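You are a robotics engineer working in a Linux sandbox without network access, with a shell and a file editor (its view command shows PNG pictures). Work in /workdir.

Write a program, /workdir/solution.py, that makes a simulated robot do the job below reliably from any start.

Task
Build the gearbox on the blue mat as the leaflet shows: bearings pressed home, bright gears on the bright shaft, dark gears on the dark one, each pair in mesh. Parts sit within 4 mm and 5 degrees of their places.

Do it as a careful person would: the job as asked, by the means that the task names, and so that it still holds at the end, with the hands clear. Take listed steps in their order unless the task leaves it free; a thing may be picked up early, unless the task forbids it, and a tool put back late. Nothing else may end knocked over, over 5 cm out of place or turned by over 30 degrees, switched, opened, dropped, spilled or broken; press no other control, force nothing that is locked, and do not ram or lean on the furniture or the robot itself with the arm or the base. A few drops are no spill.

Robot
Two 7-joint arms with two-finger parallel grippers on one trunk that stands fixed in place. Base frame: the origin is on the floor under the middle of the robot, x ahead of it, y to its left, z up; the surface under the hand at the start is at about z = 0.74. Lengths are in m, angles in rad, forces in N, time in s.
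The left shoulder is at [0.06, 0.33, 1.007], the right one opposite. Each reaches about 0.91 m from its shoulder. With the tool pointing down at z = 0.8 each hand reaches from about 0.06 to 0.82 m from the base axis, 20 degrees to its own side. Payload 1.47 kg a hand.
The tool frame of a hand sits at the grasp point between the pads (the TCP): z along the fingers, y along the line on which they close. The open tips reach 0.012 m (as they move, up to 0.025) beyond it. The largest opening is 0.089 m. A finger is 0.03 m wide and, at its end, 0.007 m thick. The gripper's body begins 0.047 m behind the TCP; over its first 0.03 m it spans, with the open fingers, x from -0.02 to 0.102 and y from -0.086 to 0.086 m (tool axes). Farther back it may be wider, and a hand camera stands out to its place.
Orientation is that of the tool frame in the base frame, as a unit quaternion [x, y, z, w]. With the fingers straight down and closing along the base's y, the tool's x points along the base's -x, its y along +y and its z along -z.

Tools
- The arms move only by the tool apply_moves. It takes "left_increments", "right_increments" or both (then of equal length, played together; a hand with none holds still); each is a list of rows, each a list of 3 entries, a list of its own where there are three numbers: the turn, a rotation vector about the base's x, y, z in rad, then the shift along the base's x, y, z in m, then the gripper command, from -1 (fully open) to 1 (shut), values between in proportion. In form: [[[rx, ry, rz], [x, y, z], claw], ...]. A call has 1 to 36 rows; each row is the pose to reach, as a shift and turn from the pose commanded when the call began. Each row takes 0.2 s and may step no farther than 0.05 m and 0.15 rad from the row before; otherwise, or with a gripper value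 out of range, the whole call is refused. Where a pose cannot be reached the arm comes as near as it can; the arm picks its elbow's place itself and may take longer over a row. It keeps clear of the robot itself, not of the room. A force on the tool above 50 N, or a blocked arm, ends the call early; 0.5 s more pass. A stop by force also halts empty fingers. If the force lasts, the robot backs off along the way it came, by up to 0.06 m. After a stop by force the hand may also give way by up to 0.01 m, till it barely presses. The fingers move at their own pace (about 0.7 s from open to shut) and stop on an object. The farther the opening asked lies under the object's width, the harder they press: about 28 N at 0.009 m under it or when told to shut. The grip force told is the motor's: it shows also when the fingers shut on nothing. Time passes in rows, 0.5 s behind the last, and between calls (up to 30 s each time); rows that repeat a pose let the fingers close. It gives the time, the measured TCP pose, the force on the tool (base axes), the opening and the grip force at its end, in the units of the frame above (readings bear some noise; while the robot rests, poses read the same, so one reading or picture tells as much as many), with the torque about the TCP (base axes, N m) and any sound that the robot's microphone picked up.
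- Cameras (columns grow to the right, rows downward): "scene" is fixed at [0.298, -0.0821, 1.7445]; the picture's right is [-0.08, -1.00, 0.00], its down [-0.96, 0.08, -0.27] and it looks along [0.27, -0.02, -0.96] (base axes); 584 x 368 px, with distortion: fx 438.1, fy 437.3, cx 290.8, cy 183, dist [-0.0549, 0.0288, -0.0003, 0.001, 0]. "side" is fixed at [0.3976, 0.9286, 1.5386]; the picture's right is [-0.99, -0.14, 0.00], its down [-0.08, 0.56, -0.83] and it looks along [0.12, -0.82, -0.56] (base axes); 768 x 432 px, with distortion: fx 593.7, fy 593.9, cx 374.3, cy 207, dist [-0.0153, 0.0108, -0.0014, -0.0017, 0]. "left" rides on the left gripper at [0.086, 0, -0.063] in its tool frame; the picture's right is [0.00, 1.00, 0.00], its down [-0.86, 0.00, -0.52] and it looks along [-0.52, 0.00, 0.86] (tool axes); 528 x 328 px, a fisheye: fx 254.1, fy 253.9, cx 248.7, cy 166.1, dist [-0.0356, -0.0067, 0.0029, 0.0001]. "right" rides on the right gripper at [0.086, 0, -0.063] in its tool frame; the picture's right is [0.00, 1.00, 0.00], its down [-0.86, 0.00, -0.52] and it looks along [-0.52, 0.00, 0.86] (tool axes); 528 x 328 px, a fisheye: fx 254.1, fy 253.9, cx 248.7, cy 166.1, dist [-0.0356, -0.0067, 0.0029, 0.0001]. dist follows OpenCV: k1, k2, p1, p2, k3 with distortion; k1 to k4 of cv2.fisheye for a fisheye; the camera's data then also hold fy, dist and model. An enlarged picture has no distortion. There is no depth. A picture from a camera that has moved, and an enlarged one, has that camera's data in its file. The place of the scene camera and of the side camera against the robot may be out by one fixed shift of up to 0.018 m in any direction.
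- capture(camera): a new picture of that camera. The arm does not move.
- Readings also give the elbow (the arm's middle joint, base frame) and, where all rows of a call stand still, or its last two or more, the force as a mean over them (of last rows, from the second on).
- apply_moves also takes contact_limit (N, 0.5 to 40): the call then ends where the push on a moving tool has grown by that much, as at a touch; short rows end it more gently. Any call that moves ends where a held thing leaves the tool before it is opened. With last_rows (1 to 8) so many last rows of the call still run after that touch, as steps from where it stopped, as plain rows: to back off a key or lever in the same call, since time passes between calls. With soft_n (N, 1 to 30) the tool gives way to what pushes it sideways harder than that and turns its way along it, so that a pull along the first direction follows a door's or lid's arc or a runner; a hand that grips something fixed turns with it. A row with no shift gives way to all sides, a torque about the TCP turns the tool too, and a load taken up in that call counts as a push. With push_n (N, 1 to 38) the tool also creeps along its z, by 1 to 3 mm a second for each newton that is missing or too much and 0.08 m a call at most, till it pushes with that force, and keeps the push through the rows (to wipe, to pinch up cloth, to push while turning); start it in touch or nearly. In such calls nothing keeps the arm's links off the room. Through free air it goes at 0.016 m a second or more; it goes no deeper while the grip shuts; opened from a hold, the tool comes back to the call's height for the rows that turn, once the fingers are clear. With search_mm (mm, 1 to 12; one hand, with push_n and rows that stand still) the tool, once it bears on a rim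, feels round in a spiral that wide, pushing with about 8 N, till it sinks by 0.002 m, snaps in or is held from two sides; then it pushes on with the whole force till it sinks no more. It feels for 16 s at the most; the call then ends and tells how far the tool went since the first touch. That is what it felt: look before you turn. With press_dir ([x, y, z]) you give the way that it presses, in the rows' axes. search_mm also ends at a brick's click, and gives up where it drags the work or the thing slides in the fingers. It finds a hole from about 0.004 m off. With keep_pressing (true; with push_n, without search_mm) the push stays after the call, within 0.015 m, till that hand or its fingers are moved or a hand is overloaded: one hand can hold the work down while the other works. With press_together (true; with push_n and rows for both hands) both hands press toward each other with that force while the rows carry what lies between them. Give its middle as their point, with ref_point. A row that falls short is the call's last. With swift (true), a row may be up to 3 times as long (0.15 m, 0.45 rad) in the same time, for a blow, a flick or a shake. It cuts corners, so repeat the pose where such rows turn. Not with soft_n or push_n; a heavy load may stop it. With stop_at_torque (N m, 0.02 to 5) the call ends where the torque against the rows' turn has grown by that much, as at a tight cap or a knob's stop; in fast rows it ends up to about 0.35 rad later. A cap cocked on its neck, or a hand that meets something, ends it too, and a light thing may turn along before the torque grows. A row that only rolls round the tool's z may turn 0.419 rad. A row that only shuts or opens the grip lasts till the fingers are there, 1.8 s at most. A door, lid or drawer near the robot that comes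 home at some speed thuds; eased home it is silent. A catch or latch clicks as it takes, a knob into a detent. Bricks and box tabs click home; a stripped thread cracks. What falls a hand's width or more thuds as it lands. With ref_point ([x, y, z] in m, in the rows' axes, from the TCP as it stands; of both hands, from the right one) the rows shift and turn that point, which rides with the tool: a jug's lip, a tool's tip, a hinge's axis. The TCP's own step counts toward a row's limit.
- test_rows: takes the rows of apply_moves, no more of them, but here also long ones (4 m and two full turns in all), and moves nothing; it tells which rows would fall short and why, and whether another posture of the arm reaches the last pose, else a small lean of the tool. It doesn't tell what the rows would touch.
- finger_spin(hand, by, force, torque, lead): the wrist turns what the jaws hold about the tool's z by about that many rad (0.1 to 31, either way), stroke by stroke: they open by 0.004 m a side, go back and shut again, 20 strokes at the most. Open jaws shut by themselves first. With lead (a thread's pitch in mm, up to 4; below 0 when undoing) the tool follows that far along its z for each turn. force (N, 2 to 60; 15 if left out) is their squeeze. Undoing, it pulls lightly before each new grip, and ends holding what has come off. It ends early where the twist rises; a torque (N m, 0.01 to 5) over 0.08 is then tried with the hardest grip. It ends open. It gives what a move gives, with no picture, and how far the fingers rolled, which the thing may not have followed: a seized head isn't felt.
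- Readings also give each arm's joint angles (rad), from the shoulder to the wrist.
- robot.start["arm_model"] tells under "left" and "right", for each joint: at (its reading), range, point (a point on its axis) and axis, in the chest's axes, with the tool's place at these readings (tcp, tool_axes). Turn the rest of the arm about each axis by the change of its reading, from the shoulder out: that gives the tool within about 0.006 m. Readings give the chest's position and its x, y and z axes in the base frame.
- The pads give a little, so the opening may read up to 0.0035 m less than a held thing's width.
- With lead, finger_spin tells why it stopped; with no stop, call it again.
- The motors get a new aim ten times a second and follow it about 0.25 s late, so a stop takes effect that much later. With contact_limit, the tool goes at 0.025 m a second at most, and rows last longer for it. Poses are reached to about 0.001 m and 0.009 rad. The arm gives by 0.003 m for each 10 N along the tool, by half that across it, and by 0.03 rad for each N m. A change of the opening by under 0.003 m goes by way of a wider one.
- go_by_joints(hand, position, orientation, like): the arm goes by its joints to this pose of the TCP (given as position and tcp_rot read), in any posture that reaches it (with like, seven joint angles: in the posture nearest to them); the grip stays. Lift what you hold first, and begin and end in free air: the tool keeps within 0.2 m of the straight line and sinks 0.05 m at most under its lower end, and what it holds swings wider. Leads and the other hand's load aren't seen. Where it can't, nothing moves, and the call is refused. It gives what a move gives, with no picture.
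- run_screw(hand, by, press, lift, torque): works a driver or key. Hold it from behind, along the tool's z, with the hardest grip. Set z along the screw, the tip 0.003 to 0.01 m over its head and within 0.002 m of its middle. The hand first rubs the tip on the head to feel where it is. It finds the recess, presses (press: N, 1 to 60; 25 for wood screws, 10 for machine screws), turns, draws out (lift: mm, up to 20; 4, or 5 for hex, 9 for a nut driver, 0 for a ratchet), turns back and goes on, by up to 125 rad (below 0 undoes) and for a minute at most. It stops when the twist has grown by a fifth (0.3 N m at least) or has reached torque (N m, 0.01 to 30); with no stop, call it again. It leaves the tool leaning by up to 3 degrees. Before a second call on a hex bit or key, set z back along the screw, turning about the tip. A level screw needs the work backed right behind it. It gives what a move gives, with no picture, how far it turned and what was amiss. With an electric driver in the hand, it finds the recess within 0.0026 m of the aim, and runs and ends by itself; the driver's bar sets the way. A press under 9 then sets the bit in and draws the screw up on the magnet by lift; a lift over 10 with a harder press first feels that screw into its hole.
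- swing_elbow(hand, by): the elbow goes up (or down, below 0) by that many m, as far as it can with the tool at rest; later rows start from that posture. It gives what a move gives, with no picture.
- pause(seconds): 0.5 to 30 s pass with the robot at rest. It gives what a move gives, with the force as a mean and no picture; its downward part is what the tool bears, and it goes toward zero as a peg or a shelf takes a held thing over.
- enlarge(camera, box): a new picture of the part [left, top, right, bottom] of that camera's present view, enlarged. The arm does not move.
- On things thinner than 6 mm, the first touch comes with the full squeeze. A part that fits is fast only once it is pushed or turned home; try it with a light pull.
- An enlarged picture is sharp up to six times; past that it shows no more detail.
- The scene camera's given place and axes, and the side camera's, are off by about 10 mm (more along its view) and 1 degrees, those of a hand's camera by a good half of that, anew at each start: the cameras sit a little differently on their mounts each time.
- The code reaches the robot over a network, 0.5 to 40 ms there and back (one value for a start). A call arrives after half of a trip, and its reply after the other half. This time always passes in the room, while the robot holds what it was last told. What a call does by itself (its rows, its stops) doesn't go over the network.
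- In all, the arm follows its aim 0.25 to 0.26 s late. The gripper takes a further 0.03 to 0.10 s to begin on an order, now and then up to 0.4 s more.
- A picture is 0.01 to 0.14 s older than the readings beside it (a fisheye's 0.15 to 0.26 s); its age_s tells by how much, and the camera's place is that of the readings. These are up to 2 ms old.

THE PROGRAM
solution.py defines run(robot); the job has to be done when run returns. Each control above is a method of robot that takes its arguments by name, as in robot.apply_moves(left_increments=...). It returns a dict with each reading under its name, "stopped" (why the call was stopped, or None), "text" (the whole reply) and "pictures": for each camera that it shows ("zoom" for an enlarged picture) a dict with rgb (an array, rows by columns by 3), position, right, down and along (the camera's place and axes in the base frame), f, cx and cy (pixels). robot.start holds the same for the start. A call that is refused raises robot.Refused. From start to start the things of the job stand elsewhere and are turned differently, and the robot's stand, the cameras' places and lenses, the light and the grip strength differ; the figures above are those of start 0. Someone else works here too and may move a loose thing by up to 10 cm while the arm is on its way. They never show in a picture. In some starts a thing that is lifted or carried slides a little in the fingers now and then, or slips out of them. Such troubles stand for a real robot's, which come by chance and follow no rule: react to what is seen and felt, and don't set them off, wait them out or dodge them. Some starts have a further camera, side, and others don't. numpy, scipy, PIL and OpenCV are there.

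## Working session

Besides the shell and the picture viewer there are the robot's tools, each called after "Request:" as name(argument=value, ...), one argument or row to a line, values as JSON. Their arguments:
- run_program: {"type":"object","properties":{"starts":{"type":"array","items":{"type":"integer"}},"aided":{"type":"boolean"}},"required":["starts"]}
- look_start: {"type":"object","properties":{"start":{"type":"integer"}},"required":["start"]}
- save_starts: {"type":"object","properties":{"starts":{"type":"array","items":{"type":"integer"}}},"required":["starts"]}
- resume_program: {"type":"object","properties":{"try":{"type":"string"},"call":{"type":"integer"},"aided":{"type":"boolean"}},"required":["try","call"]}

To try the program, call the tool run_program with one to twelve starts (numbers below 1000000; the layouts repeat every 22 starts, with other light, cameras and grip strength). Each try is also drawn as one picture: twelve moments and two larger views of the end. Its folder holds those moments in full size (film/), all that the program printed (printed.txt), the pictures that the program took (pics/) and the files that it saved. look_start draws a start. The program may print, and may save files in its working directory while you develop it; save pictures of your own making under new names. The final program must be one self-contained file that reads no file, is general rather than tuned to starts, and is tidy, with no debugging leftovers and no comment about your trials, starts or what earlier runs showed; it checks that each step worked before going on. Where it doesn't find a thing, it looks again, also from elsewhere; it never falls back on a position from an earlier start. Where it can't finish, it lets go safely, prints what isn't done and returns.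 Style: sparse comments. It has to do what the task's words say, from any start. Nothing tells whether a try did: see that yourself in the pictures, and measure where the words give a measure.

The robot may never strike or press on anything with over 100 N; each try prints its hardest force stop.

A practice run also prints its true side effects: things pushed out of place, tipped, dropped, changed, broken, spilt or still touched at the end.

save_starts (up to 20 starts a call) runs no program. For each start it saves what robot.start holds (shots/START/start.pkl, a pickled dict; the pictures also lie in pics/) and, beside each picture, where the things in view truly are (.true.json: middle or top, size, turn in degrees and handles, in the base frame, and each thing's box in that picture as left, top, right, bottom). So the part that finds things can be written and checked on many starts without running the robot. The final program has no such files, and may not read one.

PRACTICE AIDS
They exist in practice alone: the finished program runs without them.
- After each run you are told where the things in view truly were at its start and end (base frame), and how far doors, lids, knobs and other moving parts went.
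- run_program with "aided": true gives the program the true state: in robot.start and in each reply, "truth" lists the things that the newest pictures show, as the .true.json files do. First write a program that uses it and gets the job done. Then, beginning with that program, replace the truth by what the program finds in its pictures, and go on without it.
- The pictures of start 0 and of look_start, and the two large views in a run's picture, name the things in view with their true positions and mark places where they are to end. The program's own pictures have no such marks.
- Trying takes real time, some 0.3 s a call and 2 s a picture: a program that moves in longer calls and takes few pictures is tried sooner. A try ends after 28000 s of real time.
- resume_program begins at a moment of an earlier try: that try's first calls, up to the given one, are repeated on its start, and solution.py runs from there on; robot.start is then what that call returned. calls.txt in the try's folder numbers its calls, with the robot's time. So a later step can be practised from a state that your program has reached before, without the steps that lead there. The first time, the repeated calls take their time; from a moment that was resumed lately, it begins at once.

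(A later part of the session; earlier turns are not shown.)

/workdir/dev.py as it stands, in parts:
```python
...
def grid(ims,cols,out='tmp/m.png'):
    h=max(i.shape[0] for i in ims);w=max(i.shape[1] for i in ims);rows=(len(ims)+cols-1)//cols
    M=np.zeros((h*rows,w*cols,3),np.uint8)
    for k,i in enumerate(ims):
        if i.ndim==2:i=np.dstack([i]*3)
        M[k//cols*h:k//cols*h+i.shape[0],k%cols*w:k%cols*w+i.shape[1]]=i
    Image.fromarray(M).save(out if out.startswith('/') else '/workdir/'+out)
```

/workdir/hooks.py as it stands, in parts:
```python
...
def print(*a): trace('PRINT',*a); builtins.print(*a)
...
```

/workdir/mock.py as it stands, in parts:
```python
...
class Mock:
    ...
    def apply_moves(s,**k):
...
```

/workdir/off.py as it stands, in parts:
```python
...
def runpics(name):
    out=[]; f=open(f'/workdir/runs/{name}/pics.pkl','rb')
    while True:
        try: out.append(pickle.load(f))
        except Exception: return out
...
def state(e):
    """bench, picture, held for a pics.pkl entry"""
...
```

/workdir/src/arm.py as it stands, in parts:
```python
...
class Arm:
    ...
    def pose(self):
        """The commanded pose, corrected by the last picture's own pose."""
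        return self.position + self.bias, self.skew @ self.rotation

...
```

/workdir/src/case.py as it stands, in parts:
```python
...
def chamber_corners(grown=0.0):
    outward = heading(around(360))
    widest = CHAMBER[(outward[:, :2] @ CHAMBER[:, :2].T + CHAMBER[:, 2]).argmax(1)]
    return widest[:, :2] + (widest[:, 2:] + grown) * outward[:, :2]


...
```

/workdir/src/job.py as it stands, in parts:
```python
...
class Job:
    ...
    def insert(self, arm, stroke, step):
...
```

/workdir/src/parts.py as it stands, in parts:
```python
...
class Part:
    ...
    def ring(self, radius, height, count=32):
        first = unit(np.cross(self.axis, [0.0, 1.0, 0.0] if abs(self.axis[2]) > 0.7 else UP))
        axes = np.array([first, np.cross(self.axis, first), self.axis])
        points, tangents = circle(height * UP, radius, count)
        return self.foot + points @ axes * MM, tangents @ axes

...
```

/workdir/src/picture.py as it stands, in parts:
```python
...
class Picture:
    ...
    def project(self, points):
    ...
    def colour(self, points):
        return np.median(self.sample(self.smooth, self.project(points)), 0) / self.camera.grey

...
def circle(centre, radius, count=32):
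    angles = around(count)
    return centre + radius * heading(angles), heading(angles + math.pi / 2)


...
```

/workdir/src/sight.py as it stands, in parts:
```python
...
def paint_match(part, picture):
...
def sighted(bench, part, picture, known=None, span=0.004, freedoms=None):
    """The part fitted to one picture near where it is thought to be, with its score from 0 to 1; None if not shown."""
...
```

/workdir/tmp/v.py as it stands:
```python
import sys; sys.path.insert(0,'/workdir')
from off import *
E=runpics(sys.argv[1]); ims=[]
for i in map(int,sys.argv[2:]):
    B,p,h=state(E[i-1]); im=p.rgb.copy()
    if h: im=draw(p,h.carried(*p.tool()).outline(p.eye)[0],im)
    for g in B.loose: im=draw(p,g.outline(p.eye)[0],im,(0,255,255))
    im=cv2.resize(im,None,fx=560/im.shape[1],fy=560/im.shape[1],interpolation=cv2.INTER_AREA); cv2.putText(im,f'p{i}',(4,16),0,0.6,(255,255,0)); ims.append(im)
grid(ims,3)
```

Request:
resume_program(
  try="019_start14",
  call=140,
)

```text
start 14: the program ran to its end; ended at 258 s after 6 calls; force stops 0; side effects: none; picture: runs/022_start14/film.png
truly, at the start (base frame, m): long bright shaft middle [0.703, -0.273, 0.796], turned -87.0 degrees; dark shaft middle [0.705, -0.319, 0.791], turned -87.0 degrees; short yellow-plated spindle middle [0.668, -0.422, 0.781], turned -165.0 degrees; shift drum middle [0.583, -0.267, 0.782], turned 179.0 degrees; bronze thrust collar middle [0.599, -0.336, 0.744], turned 90.0 degrees; hollow dowel middle [0.512, -0.103, 0.75], turned 18.0 degrees; bronze thrust collar middle [0.754, -0.48, 0.744], turned -113.0 degrees; hollow dowel middle [0.512, -0.242, 0.75], turned -144.0 degrees; bright red-ringed gear middle [0.697, 0.081, 0.746], turned -148.0 degrees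; dark red-ringed gear middle [0.439, -0.052, 0.746], turned 115.0 degrees; bright yellow-ringed gear middle [0.717, 0.023, 0.746], turned -96.0 degrees; dark yellow-ringed gear middle [0.786, 0.23, 0.746], turned 107.0 degrees; bright green-ringed gear middle [0.559, 0.058, 0.746], turned 61.0 degrees; dark green-ringed gear middle [0.664, 0.22, 0.746], turned 78.0 degrees; bright blue-ringed gear middle [0.398, -0.146, 0.746], turned 153.0 degrees; dark blue-ringed gear middle [0.445, 0.124, 0.746], turned 171.0 degrees
truly, at the end (base frame, m): long bright shaft middle [0.769, -0.257, 0.748], turned -4.0 degrees; dark shaft middle [0.705, -0.319, 0.791], turned -86.0 degrees; short yellow-plated spindle middle [0.671, -0.426, 0.781], turned 173.0 degrees; shift drum middle [0.579, -0.265, 0.756], turned 173.0 degrees; bronze thrust collar middle [0.599, -0.336, 0.744], turned 90.0 degrees; hollow dowel middle [0.539, -0.12, 0.745], turned 45.0 degrees; bronze thrust collar middle [0.754, -0.48, 0.744], turned -113.0 degrees; hollow dowel middle [0.534, -0.27, 0.745], turned -31.0 degrees; bright red-ringed gear middle [0.697, 0.081, 0.746], turned -148.0 degrees; dark red-ringed gear middle [0.439, -0.052, 0.746], turned 115.0 degrees; bright yellow-ringed gear middle [0.717, 0.023, 0.746], turned -96.0 degrees; dark yellow-ringed gear middle [0.786, 0.23, 0.746], turned 107.0 degrees; bright green-ringed gear middle [0.559, 0.058, 0.746], turned 61.0 degrees; dark green-ringed gear middle [0.664, 0.22, 0.746], turned 78.0 degrees; bright blue-ringed gear middle [0.398, -0.146, 0.746], turned 153.0 degrees; dark blue-ringed gear middle [0.445, 0.124, 0.746], turned 171.0 degrees
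[0.7363, -0.1016, 0.8148] [0.326, 1.126, 0.0, 0.735, -0.003, 1.279, 2.813]
[0.7365, -0.1018, 0.8148] [0.325, 1.127, 0.002, 0.731, -0.003, 1.281, 2.813]
[0.7366, -0.1018, 0.8148] [0.325, 1.127, 0.002, 0.731, -0.003, 1.281, 2.813]
[0.7366, -0.1018, 0.8147] [0.325, 1.127, 0.002, 0.731, -0.003, 1.281, 2.813]
[0.7366, -0.1018, 0.8147] [0.325, 1.127, 0.002, 0.731, -0.003, 1.281, 2.813]
[0.7367, -0.102, 0.795] [0.326, 1.148, 0.0, 0.75, -0.002, 1.243, 2.813]
[0.7368, -0.102, 0.7951] [0.326, 1.148, 0.0, 0.752, -0.002, 1.241, 2.813]
```

```bash
cd /workdir && cat > solution.py <<'E'
def run(robot):
    def mv(rows,**k):
        r=robot.apply_moves(right_increments=[[[0,0,0],s,0.1445] for s in rows],**k)
        t=[l for l in r['text'].splitlines() if not l.startswith(('left','right_','chest','right joints'))]
        print(r['right_position'],r['right_joint angles'],r['right_ft_force'],t)
    mv([[-.0004,-.0001,-.0145],[-.0004,-.0001,-.0445]],contact_limit=6)
    mv([[0,0,0]]); mv([[0,0,0]]*3)
    mv([[0,0,0.0445]])
    mv([[0,0,-.0145],[0,0,-.0445]])
    mv([[0,0,0]])
    mv([[0,0,0.0445]])
    mv([[0,0,-.0145],[0,0,-.03],[0,0,-.04],[0,0,-.0445]],contact_limit=6)
E
```

```text
(no output)
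```

Request:
resume_program(
  try="019_start14",
  call=140,
)

```text
start 14: the program ran to its end; ended at 264 s after 8 calls; force stops 0; side effects: none; picture: runs/023_start14/film.png
truly, at the start (base frame, m): long bright shaft middle [0.703, -0.273, 0.796], turned -87.0 degrees; dark shaft middle [0.705, -0.319, 0.791], turned -87.0 degrees; short yellow-plated spindle middle [0.668, -0.422, 0.781], turned -165.0 degrees; shift drum middle [0.583, -0.267, 0.782], turned 179.0 degrees; bronze thrust collar middle [0.599, -0.336, 0.744], turned 90.0 degrees; hollow dowel middle [0.512, -0.103, 0.75], turned 18.0 degrees; bronze thrust collar middle [0.754, -0.48, 0.744], turned -113.0 degrees; hollow dowel middle [0.512, -0.242, 0.75], turned -144.0 degrees; bright red-ringed gear middle [0.697, 0.081, 0.746], turned -148.0 degrees; dark red-ringed gear middle [0.439, -0.052, 0.746], turned 115.0 degrees; bright yellow-ringed gear middle [0.717, 0.023, 0.746], turned -96.0 degrees; dark yellow-ringed gear middle [0.786, 0.23, 0.746], turned 107.0 degrees; bright green-ringed gear middle [0.559, 0.058, 0.746], turned 61.0 degrees; dark green-ringed gear middle [0.664, 0.22, 0.746], turned 78.0 degrees; bright blue-ringed gear middle [0.398, -0.146, 0.746], turned 153.0 degrees; dark blue-ringed gear middle [0.445, 0.124, 0.746], turned 171.0 degrees
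truly, at the end (base frame, m): long bright shaft middle [0.769, -0.257, 0.748], turned -4.0 degrees; dark shaft middle [0.705, -0.319, 0.791], turned -86.0 degrees; short yellow-plated spindle middle [0.671, -0.426, 0.781], turned 173.0 degrees; shift drum middle [0.579, -0.265, 0.756], turned 173.0 degrees; bronze thrust collar middle [0.599, -0.336, 0.744], turned 90.0 degrees; hollow dowel middle [0.539, -0.12, 0.745], turned 45.0 degrees; bronze thrust collar middle [0.754, -0.48, 0.744], turned -113.0 degrees; hollow dowel middle [0.534, -0.27, 0.745], turned -31.0 degrees; bright red-ringed gear middle [0.697, 0.081, 0.746], turned -148.0 degrees; dark red-ringed gear middle [0.439, -0.052, 0.746], turned 115.0 degrees; bright yellow-ringed gear middle [0.717, 0.023, 0.746], turned -96.0 degrees; dark yellow-ringed gear middle [0.786, 0.23, 0.746], turned 107.0 degrees; bright green-ringed gear middle [0.559, 0.058, 0.746], turned 61.0 degrees; dark green-ringed gear middle [0.664, 0.22, 0.746], turned 78.0 degrees; bright blue-ringed gear middle [0.398, -0.146, 0.746], turned 153.0 degrees; dark blue-ringed gear middle [0.445, 0.124, 0.746], turned 171.0 degrees
[0.7346, -0.1013, 0.773] [0.328, 1.161, -0.002, 0.792, 0.0, 1.189, 2.813] [-0.8, -1.0, -0.6] ['time: 254.8']
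[0.7346, -0.1013, 0.7729] [0.328, 1.161, -0.002, 0.794, 0.0, 1.187, 2.813] [0.0, -0.3, -0.3] ['time: 255.5']
[0.7346, -0.1013, 0.7729] [0.328, 1.161, -0.002, 0.794, 0.0, 1.187, 2.813] [0.5, 1.0, -0.2] ['time: 256.6']
[0.7335, -0.1028, 0.8142] [0.33, 1.107, -0.007, 0.771, 0.005, 1.267, 2.812] [0.3, -0.2, -1.3] ['time: 257.4']
[0.7356, -0.1026, 0.7706] [0.33, 1.169, -0.012, 0.784, 0.01, 1.19, 2.808] [-0.5, 0.0, 0.4] ['time: 258.5']
[0.7355, -0.1022, 0.7711] [0.33, 1.168, -0.012, 0.784, 0.01, 1.189, 2.808] [0.9, -0.3, -0.3] ['time: 259.2']
[0.7343, -0.1041, 0.8135] [0.33, 1.105, -0.017, 0.778, 0.014, 1.258, 2.805] [-0.3, -0.8, 0.0] ['time: 260.7']
[0.7353, -0.1025, 0.7705] [0.335, 1.166, -0.021, 0.791, 0.019, 1.185, 2.806] [-0.1, 0.0, 0.2] ['time: 263.7']
```

```bash
cd /workdir
cat > tmp/q.py <<'E'
import sys; sys.path.insert(0,'/workdir')
from off import *
ims=[]
for r,i in (('019_start2',52),('019_start14',41),('019_start0',54)):
    B,p,h=state(runpics(r)[i-1]); k=2
    im=cv2.resize(np.clip(p.rgb*1.3,0,255).astype(np.uint8),None,fx=k,fy=k,interpolation=cv2.INTER_CUBIC)
    c=chamber_corners(6.5)
    for z,col in ((54,(255,0,255)),(30,(0,255,0)),(17,(255,255,0))):
        pts=np.concatenate([np.column_stack([c,np.full(len(c),z)])]+[circle(np.array([*hh,z]),7.2,30)[0] for hh in BOLT_HOLES]+[circle(np.array([*CRANK,z]),45.3,100)[0]])
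        for q in (p.project(B.case.lay(pts,pts)[0])+.5)*k:
            if 0<q[0]<im.shape[1]-1 and 0<q[1]<im.shape[0]-1: im[int(q[1]),int(q[0])]=col
    ims.append(im[-500:,:520] if i!=54 else im[:500,-520:])
grid(ims,3)
E
timeout 100 python tmp/q.py
```

```text
(no output)
```

View /workdir/tmp/m.png

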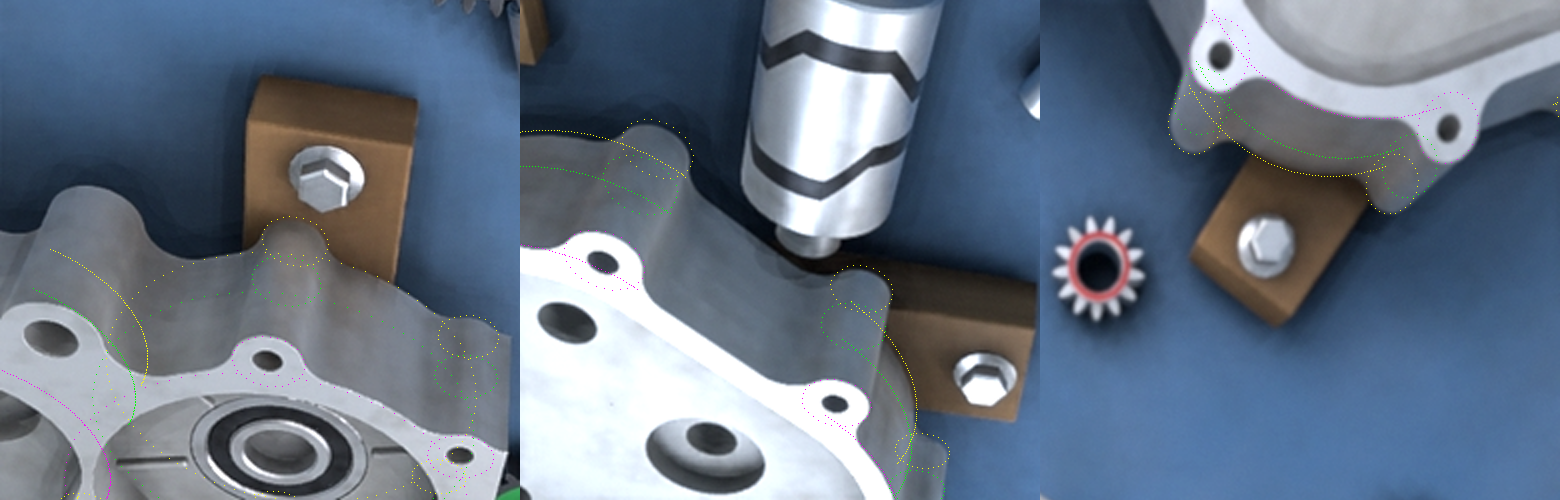

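```bash
cd /workdir && timeout 100 python tmp/v.py 019_start14 24 25 18 && cat > tmp/q.py <<'E'
import sys; sys.path.insert(0,'/workdir')
from off import *
B,p,h=state(runpics('019_start14')[23])
g=[g for g in B.loose if g.kind==DARK_SHAFT][0]; f=sighted(B,g,p,g)
print(f.score,paint_match(f,p),[p.colour(f.ring(*r)[0]) for r in f.kind.paint])
E
timeout 100 python tmp/q.py; grep -h "seated" runs/018_start*/log.txt | awk '{print $5,$(NF-1),$NF}' | sed 's/@[^ ]*//' | sort | awk '{a[$1]=a[$1]" "$2"/"$3} END{for(k in a) print k,a[k]}' | sed 's/x1//g' | sort
```

```text
0.06932172553423294 0.10189265012741089 [array([0.8 , 0.8 , 0.83], dtype=float32)]
bblue  s0.64/0.74 s0.69/0.60 s0.71/1.14
bearing  s0.40/3.85 s0.47/3.88 s0.57/1.91 s0.59/1.56 s0.60/1.74 s0.64/1.16 s0.66/2.03 s0.69/1.55 s0.71/1.08 s0.79/1.04
bgreen  s0.48/-0.61 s0.53/0.71 s0.57/0.37
bred  s0.49/0.89 s0.51/0.47 s0.51/1.13
bshaft  s0.32/-0.46 s0.60/0.51 s0.64/0.71 s0.72/0.55
byellow  s0.57/1.24 s0.64/1.39 s0.65/1.15
collar  s0.34/0.64 s0.71/-0.24 s0.76/-0.87 s0.77/-0.43 s0.78/1.03 s0.80/1.12
dblue  s0.38/-0.05 s0.40/0.06 s0.52/1.04
dgreen  s0.32/-0.33 s0.36/-0.40 s0.57/0.08
dowel  s0.23/1.65 s0.46/1.19 s0.50/-0.30 s0.54/0.44 s0.66/0.78 s0.69/-1.08
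dred  s0.16/0.16 s0.43/1.33 s0.51/0.56
dshaft  s0.40/-0.12 s0.52/-0.79 s0.56/-0.42 s0.64/1.73
dyellow  s0.56/0.27 s0.58/1.17 s0.67/0.47
kickpinion  s0.53/-0.45 s0.62/0.10 s0.64/0.66
shiftdrum  s0.34/1.79 s0.55/1.35 s0.65/1.69
spindle  s0.59/1.45 s0.62/0.03 s0.74/0.98
```

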